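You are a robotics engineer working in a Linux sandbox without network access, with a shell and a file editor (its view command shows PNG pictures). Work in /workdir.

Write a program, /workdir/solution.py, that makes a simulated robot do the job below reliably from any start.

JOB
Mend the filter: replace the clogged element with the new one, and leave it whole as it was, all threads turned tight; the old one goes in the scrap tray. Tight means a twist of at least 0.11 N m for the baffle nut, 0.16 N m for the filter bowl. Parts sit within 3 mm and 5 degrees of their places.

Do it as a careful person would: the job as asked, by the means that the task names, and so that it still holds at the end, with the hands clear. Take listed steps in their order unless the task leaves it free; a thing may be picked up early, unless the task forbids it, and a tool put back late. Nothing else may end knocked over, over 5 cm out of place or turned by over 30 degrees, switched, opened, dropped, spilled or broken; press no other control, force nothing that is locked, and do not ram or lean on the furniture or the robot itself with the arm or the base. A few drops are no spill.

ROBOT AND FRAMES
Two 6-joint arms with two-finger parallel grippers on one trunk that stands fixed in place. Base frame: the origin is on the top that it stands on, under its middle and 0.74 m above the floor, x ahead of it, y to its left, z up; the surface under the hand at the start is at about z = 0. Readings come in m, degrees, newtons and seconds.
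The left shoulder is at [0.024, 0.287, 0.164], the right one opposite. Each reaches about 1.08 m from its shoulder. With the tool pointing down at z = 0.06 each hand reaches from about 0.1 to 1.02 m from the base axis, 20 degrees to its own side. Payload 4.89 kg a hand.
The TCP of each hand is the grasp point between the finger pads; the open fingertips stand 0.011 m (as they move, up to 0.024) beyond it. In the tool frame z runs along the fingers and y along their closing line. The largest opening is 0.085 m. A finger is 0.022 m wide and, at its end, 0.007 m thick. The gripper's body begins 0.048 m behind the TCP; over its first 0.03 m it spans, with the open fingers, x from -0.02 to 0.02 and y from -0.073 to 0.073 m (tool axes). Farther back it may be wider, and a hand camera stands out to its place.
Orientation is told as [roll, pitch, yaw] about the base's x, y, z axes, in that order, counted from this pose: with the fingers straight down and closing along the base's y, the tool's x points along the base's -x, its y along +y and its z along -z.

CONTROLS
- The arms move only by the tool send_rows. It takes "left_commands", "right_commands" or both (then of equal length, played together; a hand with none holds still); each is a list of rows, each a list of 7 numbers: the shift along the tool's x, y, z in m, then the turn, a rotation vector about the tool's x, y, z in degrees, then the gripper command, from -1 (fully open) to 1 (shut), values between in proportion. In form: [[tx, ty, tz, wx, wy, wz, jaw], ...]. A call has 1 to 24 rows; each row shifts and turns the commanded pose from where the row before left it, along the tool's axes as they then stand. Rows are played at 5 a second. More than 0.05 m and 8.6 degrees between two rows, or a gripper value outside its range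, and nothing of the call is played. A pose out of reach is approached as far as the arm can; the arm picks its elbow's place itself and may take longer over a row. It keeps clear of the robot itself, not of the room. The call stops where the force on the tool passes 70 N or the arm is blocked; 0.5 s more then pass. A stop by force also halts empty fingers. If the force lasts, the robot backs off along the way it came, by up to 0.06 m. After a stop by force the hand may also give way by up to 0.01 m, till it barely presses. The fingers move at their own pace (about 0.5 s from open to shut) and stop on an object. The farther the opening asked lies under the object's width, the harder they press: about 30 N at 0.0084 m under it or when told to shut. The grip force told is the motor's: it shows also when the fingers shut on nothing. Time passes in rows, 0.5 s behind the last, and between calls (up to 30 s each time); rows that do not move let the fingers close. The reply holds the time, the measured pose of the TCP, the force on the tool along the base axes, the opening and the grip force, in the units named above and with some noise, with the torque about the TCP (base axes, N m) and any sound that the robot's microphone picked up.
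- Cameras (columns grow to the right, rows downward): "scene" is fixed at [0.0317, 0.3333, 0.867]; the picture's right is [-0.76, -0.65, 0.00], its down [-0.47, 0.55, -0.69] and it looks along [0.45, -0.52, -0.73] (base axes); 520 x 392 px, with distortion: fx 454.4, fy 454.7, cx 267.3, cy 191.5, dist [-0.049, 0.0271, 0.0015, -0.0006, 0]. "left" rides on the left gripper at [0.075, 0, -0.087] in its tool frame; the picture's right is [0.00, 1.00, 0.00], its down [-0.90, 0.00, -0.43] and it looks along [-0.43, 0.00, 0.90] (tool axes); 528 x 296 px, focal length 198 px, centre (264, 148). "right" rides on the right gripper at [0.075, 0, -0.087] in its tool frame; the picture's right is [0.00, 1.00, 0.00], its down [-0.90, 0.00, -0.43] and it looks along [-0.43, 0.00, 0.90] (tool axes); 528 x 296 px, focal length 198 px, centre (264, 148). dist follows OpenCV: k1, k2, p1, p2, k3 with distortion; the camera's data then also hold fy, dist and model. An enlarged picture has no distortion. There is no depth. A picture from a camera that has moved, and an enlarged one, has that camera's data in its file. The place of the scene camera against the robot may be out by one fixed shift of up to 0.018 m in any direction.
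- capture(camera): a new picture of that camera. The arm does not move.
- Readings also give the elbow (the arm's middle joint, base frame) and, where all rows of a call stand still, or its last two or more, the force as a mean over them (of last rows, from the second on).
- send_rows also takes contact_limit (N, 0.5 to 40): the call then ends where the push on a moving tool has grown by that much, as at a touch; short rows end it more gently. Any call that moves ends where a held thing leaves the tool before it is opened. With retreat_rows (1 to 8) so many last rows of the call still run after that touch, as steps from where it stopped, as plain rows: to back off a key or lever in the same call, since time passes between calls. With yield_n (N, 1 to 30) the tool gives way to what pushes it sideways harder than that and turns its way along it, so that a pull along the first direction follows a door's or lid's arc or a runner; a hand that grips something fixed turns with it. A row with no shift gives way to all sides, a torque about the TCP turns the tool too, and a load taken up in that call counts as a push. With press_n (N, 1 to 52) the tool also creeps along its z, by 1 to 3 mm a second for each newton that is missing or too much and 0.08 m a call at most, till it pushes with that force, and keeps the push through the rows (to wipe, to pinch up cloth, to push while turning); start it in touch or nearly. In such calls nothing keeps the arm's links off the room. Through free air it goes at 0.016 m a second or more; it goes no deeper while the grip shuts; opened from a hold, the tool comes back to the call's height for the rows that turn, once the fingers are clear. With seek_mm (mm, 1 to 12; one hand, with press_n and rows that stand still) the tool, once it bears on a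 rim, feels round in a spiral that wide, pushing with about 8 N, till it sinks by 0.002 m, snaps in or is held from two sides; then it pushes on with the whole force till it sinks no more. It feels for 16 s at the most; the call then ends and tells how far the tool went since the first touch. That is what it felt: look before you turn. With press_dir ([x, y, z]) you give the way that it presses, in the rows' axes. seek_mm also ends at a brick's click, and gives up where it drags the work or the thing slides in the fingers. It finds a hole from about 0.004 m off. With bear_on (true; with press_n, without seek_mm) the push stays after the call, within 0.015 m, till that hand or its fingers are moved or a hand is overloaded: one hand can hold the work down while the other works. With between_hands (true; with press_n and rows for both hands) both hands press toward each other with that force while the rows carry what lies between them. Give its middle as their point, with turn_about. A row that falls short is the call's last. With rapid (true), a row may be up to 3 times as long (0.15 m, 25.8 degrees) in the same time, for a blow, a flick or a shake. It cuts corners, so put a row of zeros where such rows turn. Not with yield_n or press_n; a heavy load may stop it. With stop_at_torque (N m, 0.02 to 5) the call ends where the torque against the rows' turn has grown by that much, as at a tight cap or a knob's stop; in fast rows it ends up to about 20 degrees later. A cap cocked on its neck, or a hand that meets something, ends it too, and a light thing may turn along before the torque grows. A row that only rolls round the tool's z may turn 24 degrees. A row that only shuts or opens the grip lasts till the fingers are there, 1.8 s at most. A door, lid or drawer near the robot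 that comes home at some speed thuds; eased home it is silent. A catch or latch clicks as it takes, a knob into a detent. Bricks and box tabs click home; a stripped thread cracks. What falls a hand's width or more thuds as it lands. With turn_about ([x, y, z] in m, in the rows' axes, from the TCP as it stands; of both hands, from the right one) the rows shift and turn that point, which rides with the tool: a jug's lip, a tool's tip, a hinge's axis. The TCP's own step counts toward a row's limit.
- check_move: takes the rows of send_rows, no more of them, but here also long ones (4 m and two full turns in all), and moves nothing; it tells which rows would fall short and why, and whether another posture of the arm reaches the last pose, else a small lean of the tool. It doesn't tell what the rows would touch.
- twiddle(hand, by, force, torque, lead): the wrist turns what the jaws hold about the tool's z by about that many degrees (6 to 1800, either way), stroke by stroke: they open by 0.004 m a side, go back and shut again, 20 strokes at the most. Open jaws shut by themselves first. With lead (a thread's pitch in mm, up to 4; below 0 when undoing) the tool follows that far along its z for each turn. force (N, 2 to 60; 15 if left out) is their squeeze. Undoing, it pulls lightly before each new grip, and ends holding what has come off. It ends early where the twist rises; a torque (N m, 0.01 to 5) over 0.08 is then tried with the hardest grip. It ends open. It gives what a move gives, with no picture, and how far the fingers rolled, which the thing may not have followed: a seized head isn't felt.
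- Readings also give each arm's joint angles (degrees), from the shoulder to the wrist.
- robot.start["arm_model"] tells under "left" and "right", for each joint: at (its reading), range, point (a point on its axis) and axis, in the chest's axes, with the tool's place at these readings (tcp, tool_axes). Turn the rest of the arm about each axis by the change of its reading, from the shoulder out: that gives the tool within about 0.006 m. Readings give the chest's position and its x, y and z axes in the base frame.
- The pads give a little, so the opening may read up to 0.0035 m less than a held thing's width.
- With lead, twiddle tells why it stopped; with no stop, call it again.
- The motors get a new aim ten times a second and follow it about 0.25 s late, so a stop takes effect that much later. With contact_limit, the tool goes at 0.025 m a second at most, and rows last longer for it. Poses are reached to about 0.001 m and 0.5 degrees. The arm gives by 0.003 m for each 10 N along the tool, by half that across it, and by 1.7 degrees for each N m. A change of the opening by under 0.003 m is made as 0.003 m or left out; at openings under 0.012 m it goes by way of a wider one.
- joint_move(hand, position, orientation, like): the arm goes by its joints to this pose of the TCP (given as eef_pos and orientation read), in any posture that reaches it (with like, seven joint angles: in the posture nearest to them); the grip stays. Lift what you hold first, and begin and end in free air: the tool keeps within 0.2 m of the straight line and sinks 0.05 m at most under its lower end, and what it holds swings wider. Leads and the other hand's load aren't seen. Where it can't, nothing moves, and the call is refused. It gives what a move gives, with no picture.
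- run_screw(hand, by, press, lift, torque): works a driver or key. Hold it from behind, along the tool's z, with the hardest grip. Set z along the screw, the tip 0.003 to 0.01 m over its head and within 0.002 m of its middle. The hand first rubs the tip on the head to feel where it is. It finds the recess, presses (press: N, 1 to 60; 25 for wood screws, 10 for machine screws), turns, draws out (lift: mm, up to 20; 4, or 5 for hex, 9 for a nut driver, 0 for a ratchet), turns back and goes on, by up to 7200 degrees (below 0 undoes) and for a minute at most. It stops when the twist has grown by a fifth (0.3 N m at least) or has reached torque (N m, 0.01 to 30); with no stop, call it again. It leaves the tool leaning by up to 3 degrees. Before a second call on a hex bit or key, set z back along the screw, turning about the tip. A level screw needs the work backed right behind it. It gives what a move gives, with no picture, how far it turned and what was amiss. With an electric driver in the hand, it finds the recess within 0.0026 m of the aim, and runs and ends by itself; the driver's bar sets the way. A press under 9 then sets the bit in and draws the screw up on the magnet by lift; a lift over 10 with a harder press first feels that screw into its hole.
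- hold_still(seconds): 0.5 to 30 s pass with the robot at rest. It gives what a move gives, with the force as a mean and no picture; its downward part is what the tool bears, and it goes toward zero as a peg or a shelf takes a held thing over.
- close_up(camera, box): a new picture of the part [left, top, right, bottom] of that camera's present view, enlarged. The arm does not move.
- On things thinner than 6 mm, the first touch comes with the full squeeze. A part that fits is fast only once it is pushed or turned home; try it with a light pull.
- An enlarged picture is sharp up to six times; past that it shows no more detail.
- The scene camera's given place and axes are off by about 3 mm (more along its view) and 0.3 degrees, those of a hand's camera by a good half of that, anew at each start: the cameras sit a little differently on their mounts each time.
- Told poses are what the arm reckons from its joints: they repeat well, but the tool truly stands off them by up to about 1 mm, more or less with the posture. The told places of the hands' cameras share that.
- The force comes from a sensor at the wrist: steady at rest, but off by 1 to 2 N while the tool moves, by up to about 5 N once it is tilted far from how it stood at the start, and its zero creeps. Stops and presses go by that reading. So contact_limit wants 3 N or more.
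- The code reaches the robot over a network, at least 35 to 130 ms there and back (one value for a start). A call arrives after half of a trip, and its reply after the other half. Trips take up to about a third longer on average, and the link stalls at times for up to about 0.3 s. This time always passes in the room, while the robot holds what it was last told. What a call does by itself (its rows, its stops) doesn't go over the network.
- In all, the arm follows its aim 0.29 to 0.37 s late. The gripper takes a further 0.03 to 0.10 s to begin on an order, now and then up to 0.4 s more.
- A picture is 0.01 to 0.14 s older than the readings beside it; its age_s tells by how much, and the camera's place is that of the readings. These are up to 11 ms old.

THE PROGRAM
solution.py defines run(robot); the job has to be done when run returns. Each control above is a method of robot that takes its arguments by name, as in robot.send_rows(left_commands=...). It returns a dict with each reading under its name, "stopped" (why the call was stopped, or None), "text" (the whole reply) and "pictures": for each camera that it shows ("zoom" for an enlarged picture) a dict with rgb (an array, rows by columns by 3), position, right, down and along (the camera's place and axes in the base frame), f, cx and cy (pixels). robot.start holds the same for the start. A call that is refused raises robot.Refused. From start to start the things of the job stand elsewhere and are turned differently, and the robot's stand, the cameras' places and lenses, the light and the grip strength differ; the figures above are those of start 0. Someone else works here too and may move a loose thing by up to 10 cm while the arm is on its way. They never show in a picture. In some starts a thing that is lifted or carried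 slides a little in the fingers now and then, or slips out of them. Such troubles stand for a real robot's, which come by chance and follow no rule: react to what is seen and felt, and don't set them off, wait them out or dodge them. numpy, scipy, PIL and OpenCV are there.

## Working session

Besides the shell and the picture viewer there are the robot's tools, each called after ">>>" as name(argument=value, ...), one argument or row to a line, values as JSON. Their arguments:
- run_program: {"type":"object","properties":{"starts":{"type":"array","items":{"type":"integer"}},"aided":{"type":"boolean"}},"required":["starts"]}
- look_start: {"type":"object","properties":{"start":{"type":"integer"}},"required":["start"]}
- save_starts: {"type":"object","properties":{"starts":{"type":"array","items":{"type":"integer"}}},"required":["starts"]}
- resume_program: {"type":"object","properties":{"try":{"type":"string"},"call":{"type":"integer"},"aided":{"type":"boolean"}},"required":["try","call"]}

Start 0 reads:
t: 0.0
left_eef_pos: [0.5404, 0.1489, 0.3185]
left_orientation: [0.0, 0.0, 0.0]
left_force: [0.0, 0.0, 0.0]
left_wrist_torque: [0.0, 0.0, 0.0]
left_opening: 0.0853
left_grasp_force: 0.0
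left_joint angles: [15.3, 5.9, 0.0, 87.9, 93.8, 90.0, 15.3]
left_elbow: [0.1011, 0.4019, 0.587]
right_eef_pos: [0.5078, -0.3747, 0.4082]
right_orientation: [-0.1, 0.0, -0.1]
right_force: [0.0, 0.0, 0.0]
right_wrist_torque: [0.0, 0.0, 0.0]
right_opening: 0.0853
right_grasp_force: 0.1
right_joint angles: [-11.5, -7.6, 0.0, 88.1, 80.5, 90.1, -11.3]
right_elbow: [0.006, -0.4019, 0.585]
chest position: [-0.0001, 0.0, 0.164]
chest axes: [[1.0, -0.0004, 0.0], [0.0004, 1.0, 0.0], [0.0, 0.0, 1.0]]
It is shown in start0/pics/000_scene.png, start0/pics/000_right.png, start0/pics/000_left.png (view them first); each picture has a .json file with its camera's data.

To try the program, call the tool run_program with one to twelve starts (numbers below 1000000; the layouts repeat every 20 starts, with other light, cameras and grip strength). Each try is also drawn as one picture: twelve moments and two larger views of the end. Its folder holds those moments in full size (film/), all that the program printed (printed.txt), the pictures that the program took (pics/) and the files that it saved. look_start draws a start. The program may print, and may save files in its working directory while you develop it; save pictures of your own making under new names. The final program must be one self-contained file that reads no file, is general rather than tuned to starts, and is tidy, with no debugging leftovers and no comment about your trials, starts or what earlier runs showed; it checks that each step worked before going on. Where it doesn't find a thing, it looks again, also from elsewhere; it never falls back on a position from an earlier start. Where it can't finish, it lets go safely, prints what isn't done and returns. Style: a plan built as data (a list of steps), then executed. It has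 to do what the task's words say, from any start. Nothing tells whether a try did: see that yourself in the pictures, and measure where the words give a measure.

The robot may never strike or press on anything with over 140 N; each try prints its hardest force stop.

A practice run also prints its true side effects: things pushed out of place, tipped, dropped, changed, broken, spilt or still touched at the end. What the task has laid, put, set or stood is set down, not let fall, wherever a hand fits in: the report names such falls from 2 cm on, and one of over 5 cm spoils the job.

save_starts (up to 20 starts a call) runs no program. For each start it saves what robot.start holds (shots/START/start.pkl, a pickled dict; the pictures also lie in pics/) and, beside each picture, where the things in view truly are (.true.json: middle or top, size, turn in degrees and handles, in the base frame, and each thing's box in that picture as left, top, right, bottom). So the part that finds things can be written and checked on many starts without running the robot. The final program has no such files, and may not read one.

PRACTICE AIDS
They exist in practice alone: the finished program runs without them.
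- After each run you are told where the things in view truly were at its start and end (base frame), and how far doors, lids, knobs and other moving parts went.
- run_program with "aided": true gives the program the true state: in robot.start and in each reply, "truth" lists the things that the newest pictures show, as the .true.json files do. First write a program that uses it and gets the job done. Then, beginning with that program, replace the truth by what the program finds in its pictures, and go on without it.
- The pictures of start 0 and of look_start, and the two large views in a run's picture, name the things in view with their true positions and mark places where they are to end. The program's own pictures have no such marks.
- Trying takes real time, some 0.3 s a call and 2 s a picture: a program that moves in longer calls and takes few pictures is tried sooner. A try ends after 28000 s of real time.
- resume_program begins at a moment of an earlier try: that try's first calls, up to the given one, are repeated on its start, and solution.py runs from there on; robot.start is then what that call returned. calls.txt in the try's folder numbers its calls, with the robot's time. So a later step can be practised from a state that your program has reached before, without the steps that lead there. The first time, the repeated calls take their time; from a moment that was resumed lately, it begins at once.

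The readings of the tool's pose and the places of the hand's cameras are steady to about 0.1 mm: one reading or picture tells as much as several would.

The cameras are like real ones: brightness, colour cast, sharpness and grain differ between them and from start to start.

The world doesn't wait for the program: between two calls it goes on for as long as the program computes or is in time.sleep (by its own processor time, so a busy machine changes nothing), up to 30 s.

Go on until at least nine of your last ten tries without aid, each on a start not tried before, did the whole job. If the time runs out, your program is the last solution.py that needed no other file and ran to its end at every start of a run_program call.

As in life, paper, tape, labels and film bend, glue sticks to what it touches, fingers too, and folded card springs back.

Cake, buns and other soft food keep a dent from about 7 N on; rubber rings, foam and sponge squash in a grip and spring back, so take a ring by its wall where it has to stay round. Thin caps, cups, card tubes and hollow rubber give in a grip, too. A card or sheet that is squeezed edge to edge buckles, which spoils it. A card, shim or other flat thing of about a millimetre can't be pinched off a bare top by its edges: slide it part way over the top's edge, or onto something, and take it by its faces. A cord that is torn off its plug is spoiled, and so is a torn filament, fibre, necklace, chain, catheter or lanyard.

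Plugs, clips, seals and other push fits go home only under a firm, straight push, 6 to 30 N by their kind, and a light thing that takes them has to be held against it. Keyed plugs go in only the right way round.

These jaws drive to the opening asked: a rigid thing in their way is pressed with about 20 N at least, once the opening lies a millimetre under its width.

```bash
cd /workdir; ls -laR . | head -50; cat start0/pics/*.json
```

```text
.:
total 16
drwxr-xr-x  4 agent agent 4096 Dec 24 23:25 .
drwxr-xr-x 22 root  root  4096 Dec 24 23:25 ..
drwxr-xr-x  2 agent agent 4096 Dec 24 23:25 pics
drwxr-xr-x  3 agent agent 4096 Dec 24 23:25 start0

./pics:
total 8
drwxr-xr-x 2 agent agent 4096 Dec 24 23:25 .
drwxr-xr-x 4 agent agent 4096 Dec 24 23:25 ..

./start0:
total 12
drwxr-xr-x 3 agent agent 4096 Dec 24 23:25 .
drwxr-xr-x 4 agent agent 4096 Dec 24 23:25 ..
drwxr-xr-x 2 agent agent 4096 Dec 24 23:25 pics

./start0/pics:
total 748
drwxr-xr-x 2 agent agent   4096 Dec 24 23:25 .
drwxr-xr-x 3 agent agent   4096 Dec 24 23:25 ..
-rw-r--r-- 1 agent agent    191 Jan  1  1970 000_left.json
-rw-r--r-- 1 agent agent 197989 Jan  1  1970 000_left.png
-rw-r--r-- 1 agent agent    197 Jan  1  1970 000_right.json
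-rw-r--r-- 1 agent agent 236810 Jan  1  1970 000_right.png
-rw-r--r-- 1 agent agent    275 Jan  1  1970 000_scene.json
-rw-r--r-- 1 agent agent 304744 Jan  1  1970 000_scene.png
{"position": [0.4653, 0.1498, 0.4058], "right": [0.0, 1.0, -0.0009], "down": [0.9033, 0.0004, 0.429], "along": [0.429, -0.0009, -0.9033], "f": 197.6, "cx": 264.0, "cy": 148.0, "age_s": 0.019}{"position": [0.4335, -0.3748, 0.4948], "right": [0.002, 1.0, -0.0016], "down": [0.9034, -0.0012, 0.4289], "along": [0.4289, -0.0023, -0.9034], "f": 197.6, "cx": 264.0, "cy": 148.0, "age_s": 0.034}{"position": [0.0317, 0.3333, 0.867], "right": [-0.7588, -0.6513, 0.0], "down": [-0.4733, 0.5514, -0.687], "along": [0.4474, -0.5213, -0.7267], "f": 454.4, "cx": 267.3, "cy": 191.5, "fy": 454.7, "dist": [-0.049, 0.0271, 0.0015, -0.0006, 0], "model": "radial", "age_s": 0.044}
```

View /workdir/start0/pics/000_scene.png

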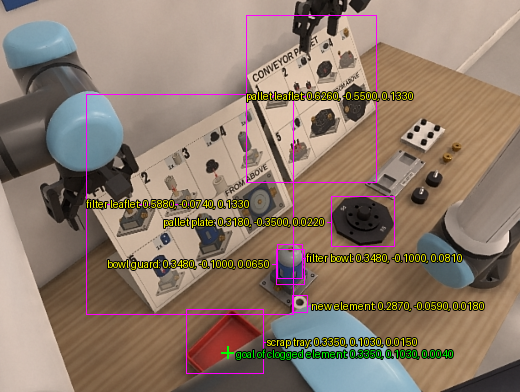

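View /workdir/start0/pics/000_right.png

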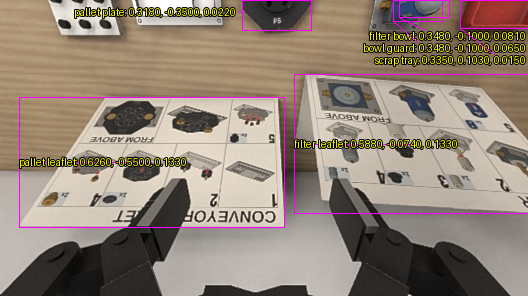

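View /workdir/start0/pics/000_left.png

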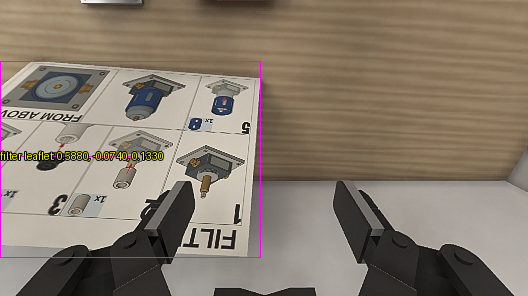

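>>> save_starts(
  starts=[0,1,2,3,4,5,6,7,8,9,10,11,12,13,14,15,16,17,18,19],
)

```text
shots/0: start.pkl, pics/000_scene.true.json, pics/000_right.true.json, pics/000_left.true.json
shots/1: start.pkl, pics/000_scene.true.json, pics/000_right.true.json, pics/000_left.true.json
shots/2: start.pkl, pics/000_scene.true.json, pics/000_right.true.json, pics/000_left.true.json
shots/3: start.pkl, pics/000_scene.true.json, pics/000_right.true.json, pics/000_left.true.json
shots/4: start.pkl, pics/000_scene.true.json, pics/000_right.true.json, pics/000_left.true.json
shots/5: start.pkl, pics/000_scene.true.json, pics/000_right.true.json, pics/000_left.true.json
shots/6: start.pkl, pics/000_scene.true.json, pics/000_right.true.json, pics/000_left.true.json
shots/7: start.pkl, pics/000_scene.true.json, pics/000_right.true.json, pics/000_left.true.json
shots/8: start.pkl, pics/000_scene.true.json, pics/000_right.true.json, pics/000_left.true.json
shots/9: start.pkl, pics/000_scene.true.json, pics/000_right.true.json, pics/000_left.true.json
shots/10: start.pkl, pics/000_scene.true.json, pics/000_right.true.json, pics/000_left.true.json
shots/11: start.pkl, pics/000_scene.true.json, pics/000_right.true.json, pics/000_left.true.json
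shots/12: start.pkl, pics/000_scene.true.json, pics/000_right.true.json, pics/000_left.true.json
shots/13: start.pkl, pics/000_scene.true.json, pics/000_right.true.json, pics/000_left.true.json
shots/14: start.pkl, pics/000_scene.true.json, pics/000_right.true.json, pics/000_left.true.json
shots/15: start.pkl, pics/000_scene.true.json, pics/000_right.true.json, pics/000_left.true.json
shots/16: start.pkl, pics/000_scene.true.json, pics/000_right.true.json, pics/000_left.true.json
shots/17: start.pkl, pics/000_scene.true.json, pics/000_right.true.json, pics/000_left.true.json
shots/18: start.pkl, pics/000_scene.true.json, pics/000_right.true.json, pics/000_left.true.json
shots/19: start.pkl, pics/000_scene.true.json, pics/000_right.true.json, pics/000_left.true.json
```

```bash
cd /workdir; ls -R shots | head -30; cat shots/0/pics/*scene.true.json; nproc; python3 -V; python3 -c "import cv2,scipy,numpy;print(cv2.__version__,scipy.__version__,numpy.__version__)"; pip list 2>/dev/null
```

```text
shots:
0
1
10
11
12
13
14
15
16
17
18
19
2
3
4
5
6
7
8
9

shots/0:
pics
start.pkl

shots/0/pics:
000_left.json
000_left.png
000_left.true.json
{"time_s": 0.0, "things": [{"name": "new element", "centre": [0.287, -0.059, 0.018], "size": [0.03, 0.03, 0.036], "yaw": -81.0, "tilt": 0, "foot_top_z": [0.0, 0.036], "box": [292, 295, 307, 312]}, {"name": "filter bowl", "centre": [0.348, -0.1, 0.081], "size": [0.049, 0.049, 0.089], "yaw": -90.0, "tilt": 0, "foot_top_z": [0.036, 0.125], "box": [277, 244, 302, 278]}, {"name": "bowl guard", "centre": [0.348, -0.1, 0.065], "size": [0.057, 0.057, 0.058], "yaw": -90.0, "tilt": 0, "foot_top_z": [0.036, 0.094], "box": [276, 249, 304, 284]}, {"name": "scrap tray", "top": [0.335, 0.103, 0.004], "size": [0.116, 0.086], "yaw": -90.0}, {"name": "filter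 leaflet", "centre": [0.588, -0.074, 0.133], "size": [0.42, 0.193, 0.265], "yaw": -94.0, "tilt": 0, "foot_top_z": [0.0, 0.265], "box": [86, 94, 293, 314]}, {"name": "scrap tray", "centre": [0.335, 0.103, 0.015], "size": [0.13, 0.1, 0.03], "yaw": -90.0, "tilt": 0, "foot_top_z": [0.0, 0.03], "box": [186, 309, 263, 373]}, {"name": "pallet leaflet", "centre": [0.626, -0.55, 0.133], "size": [0.42, 0.193, 0.265], "yaw": -90.0, "tilt": 0, "foot_top_z": [0.0, 0.265], "box": [246, 15, 376, 182]}, {"name": "pallet plate", "centre": [0.318, -0.35, 0.022], "size": [0.138, 0.138, 0.043], "yaw": -86.0, "tilt": 0, "foot_top_z": [0.0, 0.043], "box": [331, 196, 394, 246]}]}2
Python 3.13.15
4.12.0 1.16.1 2.3.5
```

```bash
cd /workdir; python3 -c "
import json,pickle
for s in range(20):
    print('--',s)
    d=json.load(open(f'shots/{s}/pics/000_scene.true.json'))
    for t in d['things']:
        print('  ',t['name'],t.get('centre',t.get('top')),t['size'],t['yaw'],t.get('box'))
d=pickle.load(open('shots/0/start.pkl','rb'))
for k,v in d.items():
    if k=='pictures':
        for c,p in v.items(): print(c,{a:(b if a!='rgb' else b.shape) for a,b in p.items()})
    else: print(k,repr(v))
"
python3 -c "
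from PIL import Image
ims=[Image.open(f'/workdir/shots/{s}/pics/000_scene.png') for s in range(20)]
for k in range(2):
    W=Image.new('RGB',(520*4,392*3))
    for i,im in enumerate(ims[k*10:k*10+10]): W.paste(im,((i%4)*520,(i//4)*392))
    W.save(f'/tmp/m{k}.png')
"
```

```text
-- 0
   new element [0.287, -0.059, 0.018] [0.03, 0.03, 0.036] -81.0 [292, 295, 307, 312]
   filter bowl [0.348, -0.1, 0.081] [0.049, 0.049, 0.089] -90.0 [277, 244, 302, 278]
   bowl guard [0.348, -0.1, 0.065] [0.057, 0.057, 0.058] -90.0 [276, 249, 304, 284]
   scrap tray [0.335, 0.103, 0.004] [0.116, 0.086] -90.0 None
   filter leaflet [0.588, -0.074, 0.133] [0.42, 0.193, 0.265] -94.0 [86, 94, 293, 314]
   scrap tray [0.335, 0.103, 0.015] [0.13, 0.1, 0.03] -90.0 [186, 309, 263, 373]
   pallet leaflet [0.626, -0.55, 0.133] [0.42, 0.193, 0.265] -90.0 [246, 15, 376, 182]
   pallet plate [0.318, -0.35, 0.022] [0.138, 0.138, 0.043] -86.0 [331, 196, 394, 246]
-- 1
   new element [0.26, -0.125, 0.018] [0.03, 0.03, 0.036] -101.0 [261, 236, 268, 247]
   filter bowl [0.348, -0.1, 0.081] [0.049, 0.049, 0.089] -90.0 [273, 212, 285, 230]
   bowl guard [0.348, -0.1, 0.065] [0.057, 0.057, 0.058] -90.0 [272, 215, 286, 233]
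   scrap tray [0.309, 0.121, 0.004] [0.116, 0.086] -65.0 None
   filter leaflet [0.539, -0.071, 0.133] [0.42, 0.193, 0.265] -92.0 [272, 140, 357, 251]
   pallet leaflet [0.627, -0.55, 0.133] [0.42, 0.193, 0.265] -90.0 [347, 191, 467, 324]
   pallet plate [0.318, -0.35, 0.022] [0.138, 0.138, 0.043] -86.0 [288, 258, 325, 289]
   scrap tray [0.309, 0.121, 0.015] [0.13, 0.1, 0.03] -65.0 [244, 201, 263, 219]
-- 2
   new element [0.337, -0.08, 0.018] [0.03, 0.03, 0.036] 45.0 [293, 300, 309, 322]
   filter bowl [0.348, 0.0, 0.081] [0.049, 0.049, 0.089] -90.0 [273, 246, 298, 281]
   bowl guard [0.348, 0.0, 0.065] [0.057, 0.057, 0.058] -90.0 [271, 251, 300, 287]
   scrap tray [0.281, 0.171, 0.004] [0.116, 0.086] -54.0 None
   filter leaflet [0.606, 0.007, 0.133] [0.42, 0.193, 0.265] -97.0 [298, 81, 498, 323]
   pallet leaflet [0.627, -0.45, 0.133] [0.42, 0.193, 0.265] -90.0 [427, 232, 523, 332]
   pallet plate [0.318, -0.25, 0.022] [0.138, 0.138, 0.043] -86.0 [305, 352, 382, 396]
-- 3
   new element [0.369, -0.033, 0.018] [0.03, 0.03, 0.036] 80.0 None
   filter bowl [0.348, 0.05, 0.081] [0.049, 0.049, 0.089] -90.0 [266, 197, 294, 239]
   bowl guard [0.348, 0.05, 0.065] [0.057, 0.057, 0.058] -90.0 [264, 206, 296, 246]
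   scrap tray [0.314, 0.212, 0.004] [0.116, 0.086] -118.0 None
   filter leaflet [0.585, 0.133, 0.133] [0.42, 0.193, 0.265] -89.0 [-3, 65, 243, 341]
   pallet leaflet [0.627, -0.4, 0.133] [0.42, 0.193, 0.265] -90.0 [183, 1, 312, 160]
   pallet plate [0.318, -0.2, 0.022] [0.138, 0.138, 0.043] -86.0 [303, 158, 370, 202]
   scrap tray [0.314, 0.212, 0.015] [0.13, 0.1, 0.03] -118.0 [210, 273, 307, 357]
-- 4
   new element [0.357, -0.122, 0.018] [0.03, 0.03, 0.036] -100.0 [262, 212, 276, 228]
   filter bowl [0.298, -0.05, 0.081] [0.049, 0.049, 0.089] -90.0 [261, 223, 285, 258]
   bowl guard [0.298, -0.05, 0.065] [0.057, 0.057, 0.058] -90.0 [258, 229, 287, 264]
   scrap tray [0.29, 0.158, 0.004] [0.116, 0.086] -91.0 None
   filter leaflet [0.523, -0.016, 0.133] [0.42, 0.193, 0.265] -92.0 [48, 73, 271, 315]
   pallet leaflet [0.576, -0.5, 0.133] [0.42, 0.193, 0.265] -90.0 [211, -12, 346, 159]
   pallet plate [0.268, -0.3, 0.022] [0.138, 0.138, 0.043] -86.0 [310, 168, 374, 219]
   scrap tray [0.29, 0.158, 0.015] [0.13, 0.1, 0.03] -91.0 [170, 297, 253, 382]
-- 5
   new element [0.31, -0.116, 0.018] [0.03, 0.03, 0.036] -152.0 [309, 208, 320, 219]
   filter bowl [0.348, -0.05, 0.081] [0.049, 0.049, 0.089] -90.0 [288, 189, 304, 209]
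   bowl guard [0.348, -0.05, 0.065] [0.057, 0.057, 0.058] -90.0 [285, 189, 304, 212]
   scrap tray [0.203, 0.026, 0.004] [0.116, 0.086] -94.0 None
   filter leaflet [0.543, 0.023, 0.133] [0.42, 0.193, 0.265] -99.0 [195, 98, 337, 185]
   pallet leaflet [0.626, -0.5, 0.133] [0.42, 0.193, 0.265] -90.0 [337, 59, 485, 154]
   pallet plate [0.318, -0.3, 0.022] [0.138, 0.138, 0.043] -86.0 [344, 186, 389, 228]
-- 6
   new element [0.204, -0.042, 0.018] [0.03, 0.03, 0.036] -61.0 [330, 305, 350, 334]
   filter bowl [0.348, 0.05, 0.081] [0.049, 0.049, 0.089] -90.0 [333, 208, 362, 251]
   bowl guard [0.348, 0.05, 0.065] [0.057, 0.057, 0.058] -90.0 [331, 219, 363, 258]
   scrap tray [0.233, 0.123, 0.004] [0.116, 0.086] -109.0 None
   filter leaflet [0.535, 0.135, 0.133] [0.42, 0.193, 0.265] -99.0 [271, 69, 467, 273]
   pallet leaflet [0.627, -0.4, 0.133] [0.42, 0.193, 0.265] -90.0 None
   pallet plate [0.318, -0.2, 0.022] [0.138, 0.138, 0.043] -86.0 [412, 307, 426, 335]
-- 7
   new element [0.239, -0.183, 0.018] [0.03, 0.03, 0.036] -17.0 [272, 267, 282, 281]
   filter bowl [0.298, -0.05, 0.081] [0.049, 0.049, 0.089] -90.0 [263, 217, 278, 241]
   bowl guard [0.298, -0.05, 0.065] [0.057, 0.057, 0.058] -90.0 [262, 223, 280, 245]
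   pallet leaflet [0.577, -0.5, 0.133] [0.42, 0.193, 0.265] -90.0 [359, 188, 528, 367]
   filter leaflet [0.501, -0.056, 0.133] [0.42, 0.193, 0.265] -91.0 [267, 133, 382, 274]
   pallet plate [0.268, -0.3, 0.022] [0.138, 0.138, 0.043] -86.0 [284, 278, 331, 318]
   scrap tray [0.263, 0.162, 0.015] [0.13, 0.1, 0.03] -64.0 [235, 204, 254, 226]
-- 8
   new element [0.322, 0.015, 0.018] [0.03, 0.03, 0.036] 64.0 [288, 195, 298, 206]
   filter bowl [0.298, -0.05, 0.081] [0.049, 0.049, 0.089] -90.0 [306, 195, 322, 213]
   bowl guard [0.298, -0.05, 0.065] [0.057, 0.057, 0.058] -90.0 [304, 194, 323, 216]
   scrap tray [0.144, 0.053, 0.004] [0.116, 0.086] -101.0 None
   filter leaflet [0.521, -0.009, 0.133] [0.42, 0.193, 0.265] -99.0 [242, 80, 388, 190]
   pallet leaflet [0.576, -0.5, 0.133] [0.42, 0.193, 0.265] -90.0 [378, 91, 530, 184]
   pallet plate [0.268, -0.3, 0.022] [0.138, 0.138, 0.043] -86.0 [361, 207, 404, 248]
-- 9
   new element [0.304, -0.117, 0.018] [0.03, 0.03, 0.036] 106.0 [282, 236, 294, 252]
   filter bowl [0.348, -0.05, 0.081] [0.049, 0.049, 0.089] -90.0 [255, 197, 277, 226]
   bowl guard [0.348, -0.05, 0.065] [0.057, 0.057, 0.058] -90.0 [254, 199, 279, 229]
   scrap tray [0.26, 0.1, 0.004] [0.116, 0.086] -109.0 None
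   filter leaflet [0.563, 0.066, 0.133] [0.42, 0.193, 0.265] -88.0 [163, 43, 341, 190]
   pallet leaflet [0.626, -0.5, 0.133] [0.42, 0.193, 0.265] -90.0 [373, 80, 536, 227]
   pallet plate [0.318, -0.3, 0.022] [0.138, 0.138, 0.043] -86.0 [332, 231, 393, 293]
-- 10
   new element [0.28, -0.129, 0.018] [0.03, 0.03, 0.036] 62.0 [288, 273, 303, 295]
   filter bowl [0.298, -0.05, 0.081] [0.049, 0.049, 0.089] -90.0 [277, 221, 299, 256]
   bowl guard [0.298, -0.05, 0.065] [0.057, 0.057, 0.058] -90.0 [275, 229, 301, 262]
   filter leaflet [0.487, -0.018, 0.133] [0.42, 0.193, 0.265] -92.0 [283, 109, 447, 307]
   pallet leaflet [0.577, -0.5, 0.133] [0.42, 0.193, 0.265] -90.0 [419, 188, 536, 395]
   pallet plate [0.268, -0.3, 0.022] [0.138, 0.138, 0.043] -86.0 [289, 317, 371, 390]
-- 11
   new element [0.238, -0.071, 0.018] [0.03, 0.03, 0.036] 97.0 [272, 226, 284, 239]
   filter bowl [0.348, 0.0, 0.081] [0.049, 0.049, 0.089] -90.0 [255, 170, 273, 193]
   bowl guard [0.348, 0.0, 0.065] [0.057, 0.057, 0.058] -90.0 [253, 169, 275, 196]
   scrap tray [0.381, 0.191, 0.004] [0.116, 0.086] -87.0 None
   filter leaflet [0.577, 0.05, 0.133] [0.42, 0.193, 0.265] -81.0 [185, 34, 361, 153]
   pallet leaflet [0.627, -0.45, 0.133] [0.42, 0.193, 0.265] -90.0 [359, 83, 504, 189]
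   scrap tray [0.381, 0.191, 0.015] [0.13, 0.1, 0.03] -87.0 [175, 140, 229, 182]
   pallet plate [0.318, -0.25, 0.022] [0.138, 0.138, 0.043] -86.0 [322, 197, 376, 250]
-- 12
   new element [0.235, -0.092, 0.018] [0.03, 0.03, 0.036] 55.0 [319, 221, 333, 236]
   filter bowl [0.348, 0.0, 0.081] [0.049, 0.049, 0.089] -90.0 [273, 169, 294, 196]
   bowl guard [0.348, 0.0, 0.065] [0.057, 0.057, 0.058] -90.0 [272, 169, 295, 199]
   scrap tray [0.259, 0.171, 0.004] [0.116, 0.086] -102.0 None
   filter leaflet [0.577, 0.102, 0.133] [0.42, 0.193, 0.265] -89.0 [124, 27, 315, 162]
   pallet leaflet [0.627, -0.45, 0.133] [0.42, 0.193, 0.265] -90.0 [343, -11, 536, 121]
   pallet plate [0.318, -0.25, 0.022] [0.138, 0.138, 0.043] -86.0 [351, 164, 409, 219]
-- 13
   new element [0.277, -0.137, 0.018] [0.03, 0.03, 0.036] 135.0 [308, 231, 324, 254]
   filter bowl [0.298, -0.05, 0.081] [0.049, 0.049, 0.089] -90.0 [274, 208, 302, 251]
   bowl guard [0.298, -0.05, 0.065] [0.057, 0.057, 0.058] -90.0 [272, 220, 304, 260]
   scrap tray [0.267, 0.105, 0.004] [0.116, 0.086] -109.0 None
   filter leaflet [0.499, 0.076, 0.133] [0.42, 0.193, 0.265] -95.0 [2, 106, 265, 364]
   pallet leaflet [0.576, -0.5, 0.133] [0.42, 0.193, 0.265] -90.0 [205, 66, 324, 202]
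   pallet plate [0.268, -0.3, 0.022] [0.138, 0.138, 0.043] -86.0 [313, 202, 340, 233]
   scrap tray [0.267, 0.105, 0.015] [0.13, 0.1, 0.03] -109.0 [212, 278, 312, 353]
-- 14
   new element [0.235, -0.14, 0.018] [0.03, 0.03, 0.036] -164.0 [319, 227, 331, 243]
   filter bowl [0.298, 0.0, 0.081] [0.049, 0.049, 0.089] -90.0 [258, 219, 278, 249]
   bowl guard [0.298, 0.0, 0.065] [0.057, 0.057, 0.058] -90.0 [256, 224, 280, 252]
   pallet leaflet [0.577, -0.45, 0.133] [0.42, 0.193, 0.265] -90.0 [258, 23, 389, 166]
   filter leaflet [0.525, 0.113, 0.133] [0.42, 0.193, 0.265] -75.0 [77, 93, 261, 261]
-- 15
   new element [0.391, -0.226, 0.018] [0.03, 0.03, 0.036] 39.0 [253, 216, 266, 234]
   filter bowl [0.348, -0.15, 0.081] [0.049, 0.049, 0.089] -90.0 [238, 224, 261, 257]
   bowl guard [0.348, -0.15, 0.065] [0.057, 0.057, 0.058] -90.0 [236, 230, 263, 262]
   scrap tray [0.181, -0.114, 0.004] [0.116, 0.086] 65.0 None
   pallet leaflet [0.627, -0.6, 0.133] [0.42, 0.193, 0.265] -90.0 [213, 11, 352, 165]
   filter leaflet [0.633, -0.07, 0.133] [0.42, 0.193, 0.265] -91.0 [26, 80, 232, 294]
   pallet plate [0.318, -0.4, 0.022] [0.138, 0.138, 0.043] -86.0 [298, 179, 357, 227]
   pallet foot [0.248, -0.56, 0.021] [0.04, 0.036, 0.042] -90.0 [377, 171, 386, 186]
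   scrap tray [0.181, -0.114, 0.015] [0.13, 0.1, 0.03] 65.0 [261, 281, 335, 347]
-- 16
   new element [0.195, -0.09, 0.018] [0.03, 0.03, 0.036] 132.0 [299, 235, 309, 250]
   filter bowl [0.298, -0.1, 0.081] [0.049, 0.049, 0.089] -90.0 [276, 194, 293, 219]
   bowl guard [0.298, -0.1, 0.065] [0.057, 0.057, 0.058] -90.0 [275, 197, 295, 222]
   scrap tray [0.198, 0.086, 0.004] [0.116, 0.086] -88.0 None
   pallet leaflet [0.577, -0.55, 0.133] [0.42, 0.193, 0.265] -90.0 [270, 17, 383, 147]
   filter leaflet [0.55, 0.023, 0.133] [0.42, 0.193, 0.265] -92.0 [107, 87, 275, 242]
   pallet plate [0.268, -0.35, 0.022] [0.138, 0.138, 0.043] -86.0 [326, 165, 371, 203]
-- 17
   new element [0.216, -0.192, 0.018] [0.03, 0.03, 0.036] -71.0 [299, 182, 308, 193]
   filter bowl [0.248, -0.1, 0.081] [0.049, 0.049, 0.089] -90.0 [272, 168, 285, 186]
   bowl guard [0.248, -0.1, 0.065] [0.057, 0.057, 0.058] -90.0 [270, 169, 287, 189]
   scrap tray [0.103, -0.17, 0.004] [0.116, 0.086] 92.0 None
   pallet leaflet [0.526, -0.55, 0.133] [0.42, 0.193, 0.265] -90.0 [321, 49, 404, 138]
   filter leaflet [0.47, -0.089, 0.133] [0.42, 0.193, 0.265] -100.0 [200, 77, 329, 158]
-- 18
   new element [0.218, -0.151, 0.018] [0.03, 0.03, 0.036] -13.0 [316, 238, 328, 251]
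   filter bowl [0.298, -0.05, 0.081] [0.049, 0.049, 0.089] -90.0 [277, 198, 296, 221]
   bowl guard [0.298, -0.05, 0.065] [0.057, 0.057, 0.058] -90.0 [276, 198, 298, 224]
   scrap tray [0.307, 0.105, 0.004] [0.116, 0.086] -61.0 None
   pallet leaflet [0.576, -0.5, 0.133] [0.42, 0.193, 0.265] -90.0 [358, 65, 522, 165]
   filter leaflet [0.532, -0.039, 0.133] [0.42, 0.193, 0.265] -98.0 [207, 68, 371, 184]
   scrap tray [0.307, 0.105, 0.015] [0.13, 0.1, 0.03] -61.0 [204, 189, 258, 239]
   pallet plate [0.268, -0.3, 0.022] [0.138, 0.138, 0.043] -86.0 [346, 205, 399, 254]
-- 19
   new element [0.212, 0.021, 0.018] [0.03, 0.03, 0.036] 83.0 [255, 243, 265, 256]
   filter bowl [0.348, 0.0, 0.081] [0.049, 0.049, 0.089] -90.0 [257, 189, 274, 210]
   bowl guard [0.348, 0.0, 0.065] [0.057, 0.057, 0.058] -90.0 [255, 188, 276, 213]
   scrap tray [0.309, 0.18, 0.004] [0.116, 0.086] -58.0 None
   filter leaflet [0.552, 0.029, 0.133] [0.42, 0.193, 0.265] -91.0 [176, 87, 330, 177]
   pallet leaflet [0.627, -0.45, 0.133] [0.42, 0.193, 0.265] -90.0 [329, 61, 472, 154]
   pallet plate [0.318, -0.25, 0.022] [0.138, 0.138, 0.043] -86.0 [322, 192, 370, 237]
   scrap tray [0.309, 0.18, 0.015] [0.13, 0.1, 0.03] -58.0 [181, 196, 234, 245]
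stopped None
text 't: 0.0\nleft_eef_pos: [0.5404, 0.1489, 0.3185]\nleft_orientation: [0.0, 0.0, 0.0]\nleft_force: [0.0, 0.0, 0.0]\nleft_wrist_torque: [0.0, 0.0, 0.0]\nleft_opening: 0.0853\nleft_grasp_force: 0.0\nleft_joint angles: [15.3, 5.9, 0.0, 87.9, 93.8, 90.0, 15.3]\nleft_elbow: [0.1011, 0.4019, 0.587]\nright_eef_pos: [0.5078, -0.3747, 0.4082]\nright_orientation: [-0.1, 0.0, -0.1]\nright_force: [0.0, 0.0, 0.0]\nright_wrist_torque: [0.0, 0.0, 0.0]\nright_opening: 0.0853\nright_grasp_force: 0.1\nright_joint angles: [-11.5, -7.6, 0.0, 88.1, 80.5, 90.1, -11.3]\nright_elbow: [0.006, -0.4019, 0.585]\nchest position: [-0.0001, 0.0, 0.164]\nchest axes: [[1.0, -0.0004, 0.0], [0.0004, 1.0, 0.0], [0.0, 0.0, 1.0]]'
t 0.0
left_eef_pos [0.5404, 0.1489, 0.3185]
left_orientation [0.0, 0.0, 0.0]
left_force [0.0, 0.0, 0.0]
left_wrist_torque [0.0, 0.0, 0.0]
left_opening 0.0853
left_grasp_force 0.0
left_joint angles [15.3, 5.9, 0.0, 87.9, 93.8, 90.0, 15.3]
left_elbow [0.1011, 0.4019, 0.587]
right_eef_pos [0.5078, -0.3747, 0.4082]
right_orientation [-0.1, 0.0, -0.1]
right_force [0.0, 0.0, 0.0]
right_wrist_torque [0.0, 0.0, 0.0]
right_opening 0.0853
right_grasp_force 0.1
right_joint angles [-11.5, -7.6, 0.0, 88.1, 80.5, 90.1, -11.3]
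right_elbow [0.006, -0.4019, 0.585]
chest position [-0.0001, 0.0, 0.164]
chest axes [[1.0, -0.0004, 0.0], [0.0004, 1.0, 0.0], [0.0, 0.0, 1.0]]
scene {'position': array([0.0317, 0.3333, 0.867 ]), 'right': array([-0.7588, -0.6513,  0.    ]), 'down': array([-0.4733,  0.5514, -0.687 ]), 'along': array([ 0.4474, -0.5213, -0.7267]), 'f': 454.4, 'cx': 267.3, 'cy': 191.5, 'fy': 454.7, 'dist': array([-0.049 ,  0.0271,  0.0015, -0.0006,  0.    ]), 'model': 'radial', 'age_s': 0.044, 'rgb': (392, 520, 3)}
right {'position': array([ 0.4335, -0.3748,  0.4948]), 'right': array([ 0.002 ,  1.    , -0.0016]), 'down': array([ 0.9034, -0.0012,  0.4289]), 'along': array([ 0.4289, -0.0023, -0.9034]), 'f': 197.6, 'cx': 264.0, 'cy': 148.0, 'age_s': 0.034, 'rgb': (296, 528, 3)}
left {'position': array([0.4653, 0.1498, 0.4058]), 'right': array([ 0.e+00,  1.e+00, -9.e-04]), 'down': array([9.033e-01, 4.000e-04, 4.290e-01]), 'along': array([ 4.290e-01, -9.000e-04, -9.033e-01]), 'f': 197.6, 'cx': 264.0, 'cy': 148.0, 'age_s': 0.019, 'rgb': (296, 528, 3)}
arm_model {'left': {'at': [15.31, 5.91, 0.0, 87.92, 93.83, 89.95, 15.29], 'range': [[-170.0, 170.0], [-95.0, 112.0], [0.0, 0.0], [2.0, 164.0], [-66.0, 273.0], [-170.0, 170.0], [-175.0, 175.0]], 'point': [[0.06, 0.42, 0.0], [0.0236, 0.2869, 0.0], [0.0236, 0.2869, 0.0], [0.1004, 0.4017, 0.4228], [0.4776, 0.2984, 0.3966], [0.4441, 0.1759, 0.3966], [0.5405, 0.1494, 0.2966]], 'axis': [[0.0, 0.0, -1.0], [0.2641, 0.9645, 0.0], [0.0, 0.0, 0.0], [0.2641, 0.9645, 0.0], [-0.2641, -0.9645, 0.0], [0.9645, -0.2641, 0.0], [0.0002, 0.0008, 1.0]], 'slides': [False, False, False, False, False, False, False], 'tcp': [0.5405, 0.1493, 0.1545], 'tool_axes': [[-1.0, 0.0004, 0.0002], [0.0004, 1.0, -0.0008], [-0.0002, -0.0008, -1.0]]}, 'right': {'at': [-11.46, -7.64, 0.0, 88.12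, 80.46, 90.09, -11.34], 'range': [[-170.0, 170.0], [-95.0, 112.0], [0.0, 0.0], [2.0, 164.0], [-66.0, 273.0], [-170.0, 170.0], [-175.0, 175.0]], 'point': [[0.06, -0.42, 0.0], [0.0874, -0.2848, 0.0], [0.0874, -0.2848, 0.0], [0.006, -0.4019, 0.4213], [0.3849, -0.4787, 0.4861], [0.4101, -0.3543, 0.4861], [0.5081, -0.3743, 0.3861]], 'axis': [[0.0, 0.0, 1.0], [0.1987, 0.9801, 0.0], [0.0, 0.0, 0.0], [0.1987, 0.9801, 0.0], [-0.1987, -0.9801, 0.0], [-0.9801, 0.1987, 0.0003], [-0.0006, -0.0016, -1.0]], 'slides': [False, False, False, False, False, False, False], 'tcp': [0.508, -0.3745, 0.244], 'tool_axes': [[-1.0, 0.0021, 0.0006], [0.0021, 1.0, -0.0016], [-0.0006, -0.0016, -1.0]]}}
```

View /tmp/m0.png

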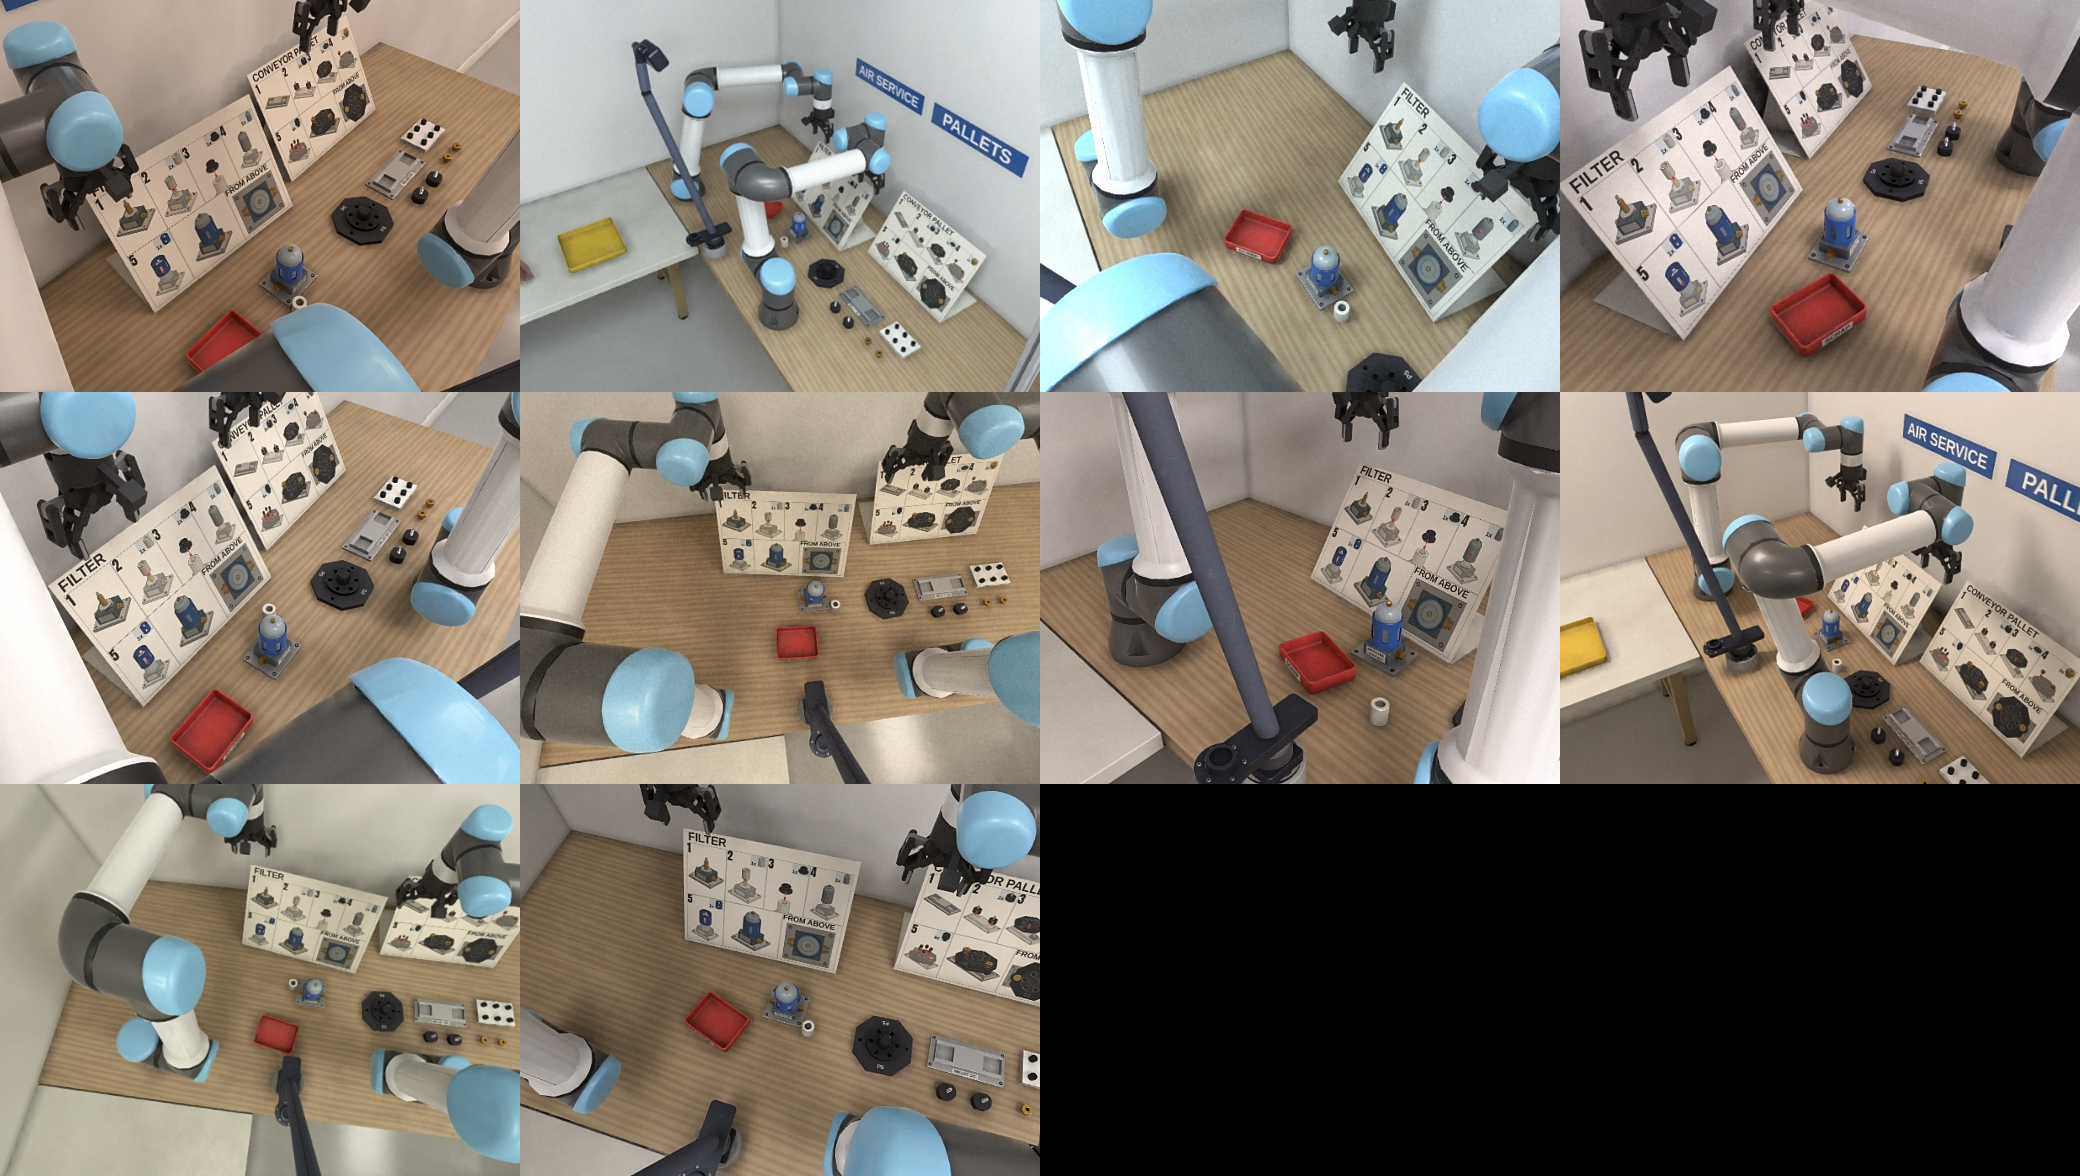

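View /tmp/m1.png

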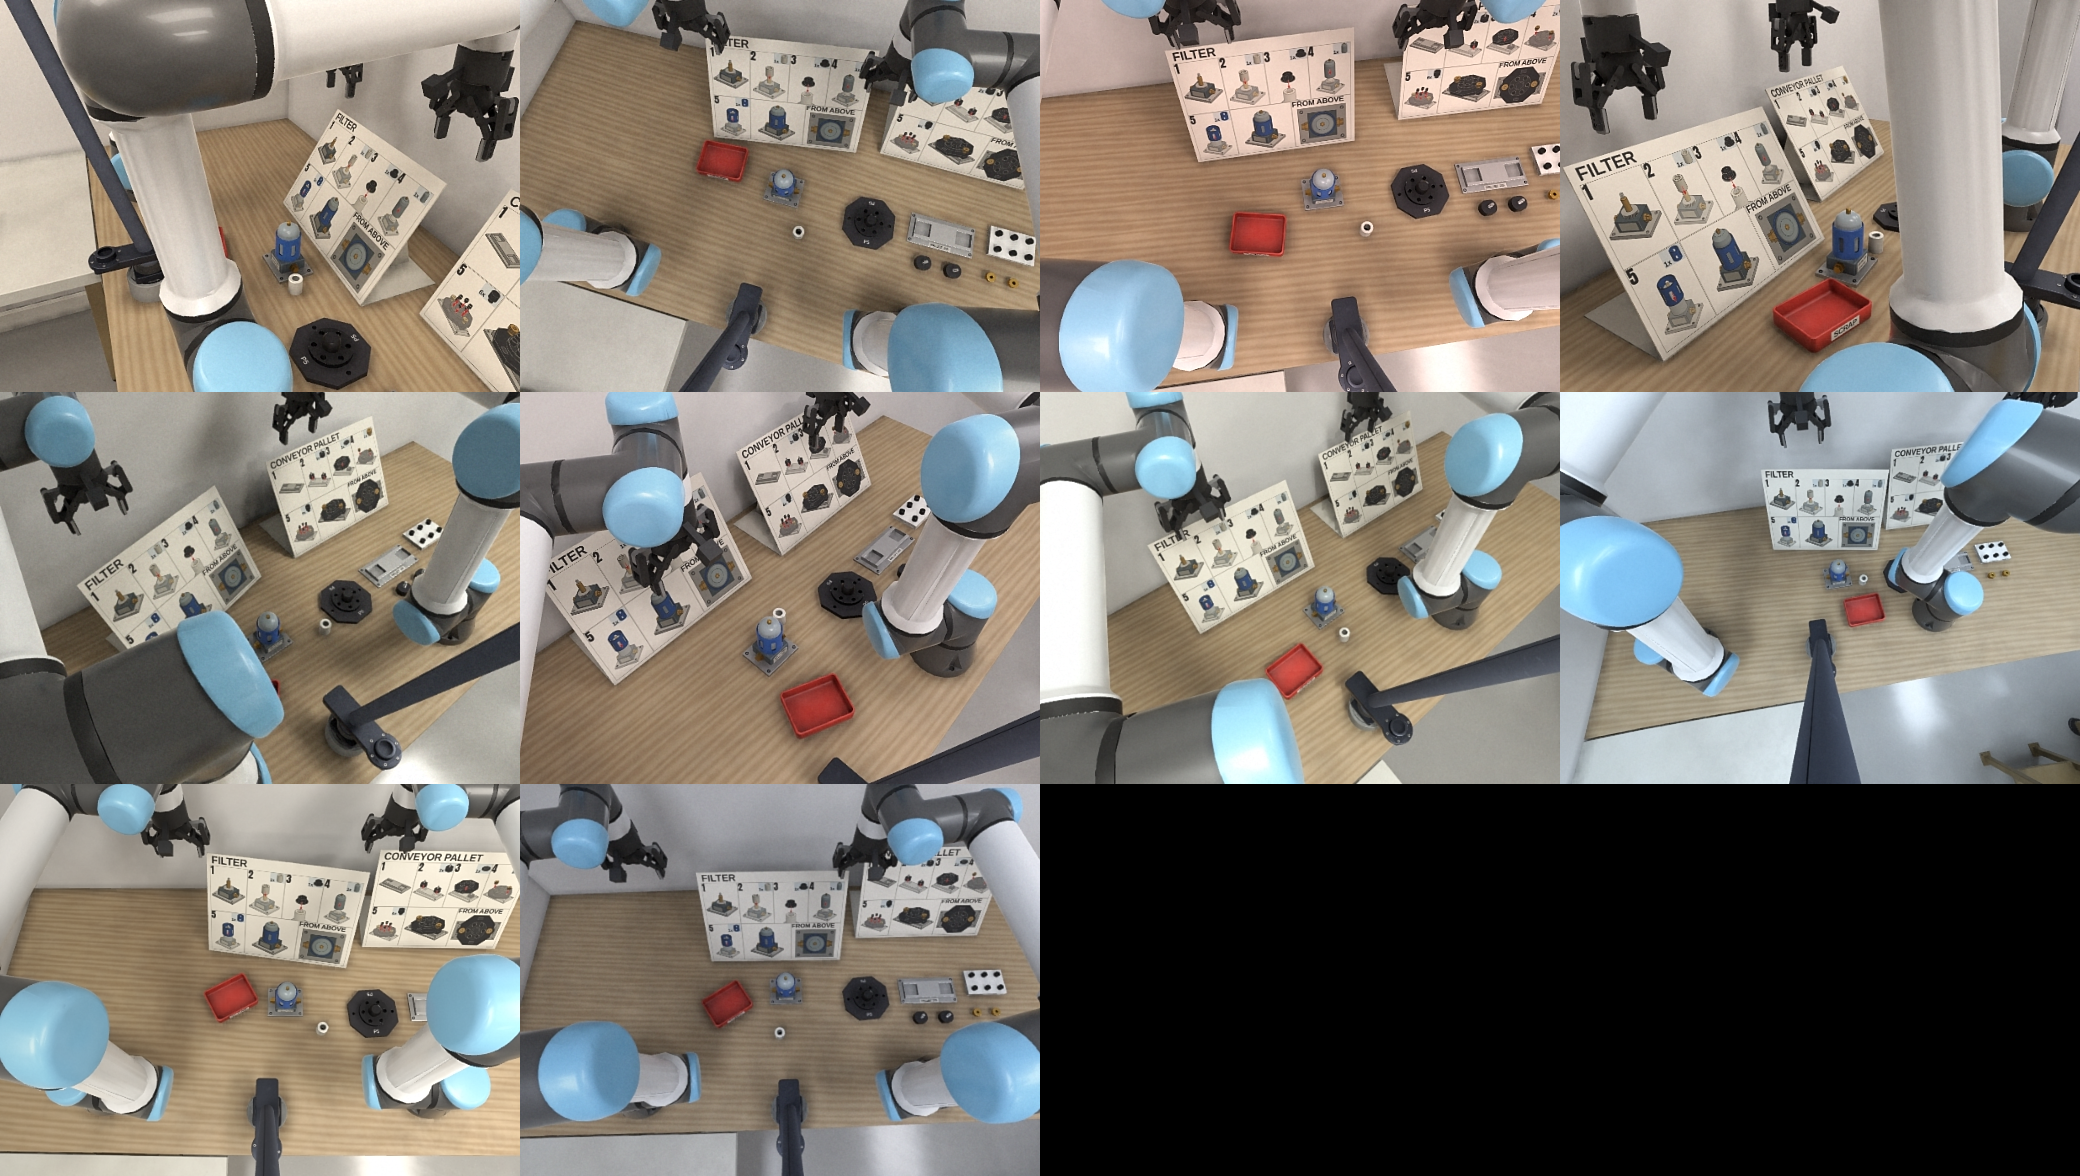

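```bash
mkdir -p /workdir/dev; cd /workdir; cat > dev/lib0.py <<'EOF'
import numpy as np, cv2, pickle
from scipy.spatial.transform import Rotation as Rot
R0 = np.diag([-1.0, 1.0, -1.0])
def rot_of(rpy):
    return Rot.from_euler('xyz', rpy, degrees=True).as_matrix() @ R0
def rpy_of(R):
    return Rot.from_matrix(R @ R0.T).as_euler('xyz', degrees=True)
class Hand:
    def __init__(s, robot, name):
        s.robot=robot; s.name=name; s.take(robot.start); s.jaw=max(-1,min(1,1-2*s.opening/0.085))
    def take(s, r):
        s.r=r
        s.p=np.array(r[s.name+'_eef_pos']); s.R=rot_of(r[s.name+'_orientation'])
        s.opening=r[s.name+'_opening']; s.force=np.array(r[s.name+'_force']); s.torque=np.array(r[s.name+'_wrist_torque'])
        return r
    def send(s, rows, **kw):
        r=s.robot.send_rows(**{s.name+'_commands':[[float(v) for v in row] for row in rows]}, **kw)
        s.jaw=rows[-1][6]
        return s.take(r)
    def rows_to(s, p, R=None, step=0.04, turn=8.0, jaw=None):
        R=s.R if R is None else R
        jaw=s.jaw if jaw is None else jaw
        d=np.array(p)-s.p
        w=Rot.from_matrix(s.R.T@R).as_rotvec()
        n=int(max(1,np.ceil(np.linalg.norm(d)/step),np.ceil(np.degrees(np.linalg.norm(w))/turn)))
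        rows=[]
        for i in range(n):
            Ri=s.R@Rot.from_rotvec(w*i/n).as_matrix()
            rows.append([*(Ri.T@d/n),*np.degrees(w/n),jaw])
        return rows
    def go(s, p, R=None, step=0.04, turn=8.0, jaw=None, **kw):
        rows=s.rows_to(p,R,step,turn,jaw)
        for i in range(0,len(rows),24):
            r=s.send(rows[i:i+24], **kw)
            if r['stopped']: print('STOP',r['stopped']); break
        return r
    def grip(s, width, n=1):
        j=max(-1,min(1,1-2*width/0.085))
        return s.send([[0,0,0,0,0,0,j]]*n)
    def show(s, tag=''):
        print(tag, s.name, 't',s.r['t'],'p',np.round(s.p,4),'rpy',np.round(rpy_of(s.R),1),'open',s.opening,'F',s.force,'T',s.torque,'gf',s.r[s.name+'_grasp_force'],'stop',s.r['stopped'], 'j', s.r[s.name+'_joint angles'])
def project(pic, P):
    d=np.asarray(P,float)-pic['position']
    z=d@pic['along']; x=d@pic['right']/z; y=d@pic['down']/z
    if 'dist' in pic:
        k1,k2,p1,p2,k3=pic['dist']; r2=x*x+y*y; g=1+k1*r2+k2*r2**2+k3*r2**3
        x,y=x*g+2*p1*x*y+p2*(r2+2*x*x), y*g+p1*(r2+2*y*y)+2*p2*x*y
    return np.stack([pic['cx']+pic['f']*x, pic['cy']+pic.get('fy',pic['f'])*y],-1)
def zoom_at(robot, cam, pic, P, half):
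    u,v=project(pic,P); H,W=pic['rgb'].shape[:2]
    box=[int(max(0,u-half*W/H)),int(max(0,v-half)),int(min(W,u+half*W/H)),int(min(H,v+half))]
    return robot.close_up(camera=cam, box=box)
def thing(r,name):
    for t in r.get('truth',[]):
        if t['name']==name and 'centre' in t: return t
EOF
cat > dev/e1.py <<'EOF'
def run(robot):
    print(robot.start.get('truth'))
    for box in ([130,30,230,100],[215,25,315,100],[130,90,230,165],[215,85,315,160],[255,160,315,215]):
        r=robot.close_up(camera='scene',box=box)
        print(r['text'], {k:(v if k!='rgb' else v.shape) for k,v in r['pictures']['zoom'].items()})
    h=Hand(robot,'right')
    r=h.go([0.35,-0.3,0.35]); h.show()
    print(r['text']); print(r.keys(), r['pictures'].keys())
    r=h.go([0.33,0.0,0.25]); h.show()
    r=robot.capture(camera='right'); pic=r['pictures']['right']
    r=zoom_at(robot,'right',pic,[0.348,0,0.07],40)
    print(r['text'], {k:(v if k!='rgb' else v.shape) for k,v in r['pictures']['zoom'].items()})
    r=h.go([0.28,0.0,0.17],rot_of([0,-30,0])); h.show()
    r=robot.capture(camera='right'); pic=r['pictures']['right']
    r=zoom_at(robot,'right',pic,[0.348,0,0.07],60)
    r=h.go([0.40,0.1,0.28],rot_of([0,-20,0])); h.show()
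    r=robot.capture(camera='right'); pic=r['pictures']['right']
    for b in ([100,0,264,100],[264,0,428,100],[100,90,264,190],[264,90,428,190]):
        robot.close_up(camera='right',box=b)
EOF
cat dev/lib0.py dev/e1.py > solution.py
```

```text
(no output)
```

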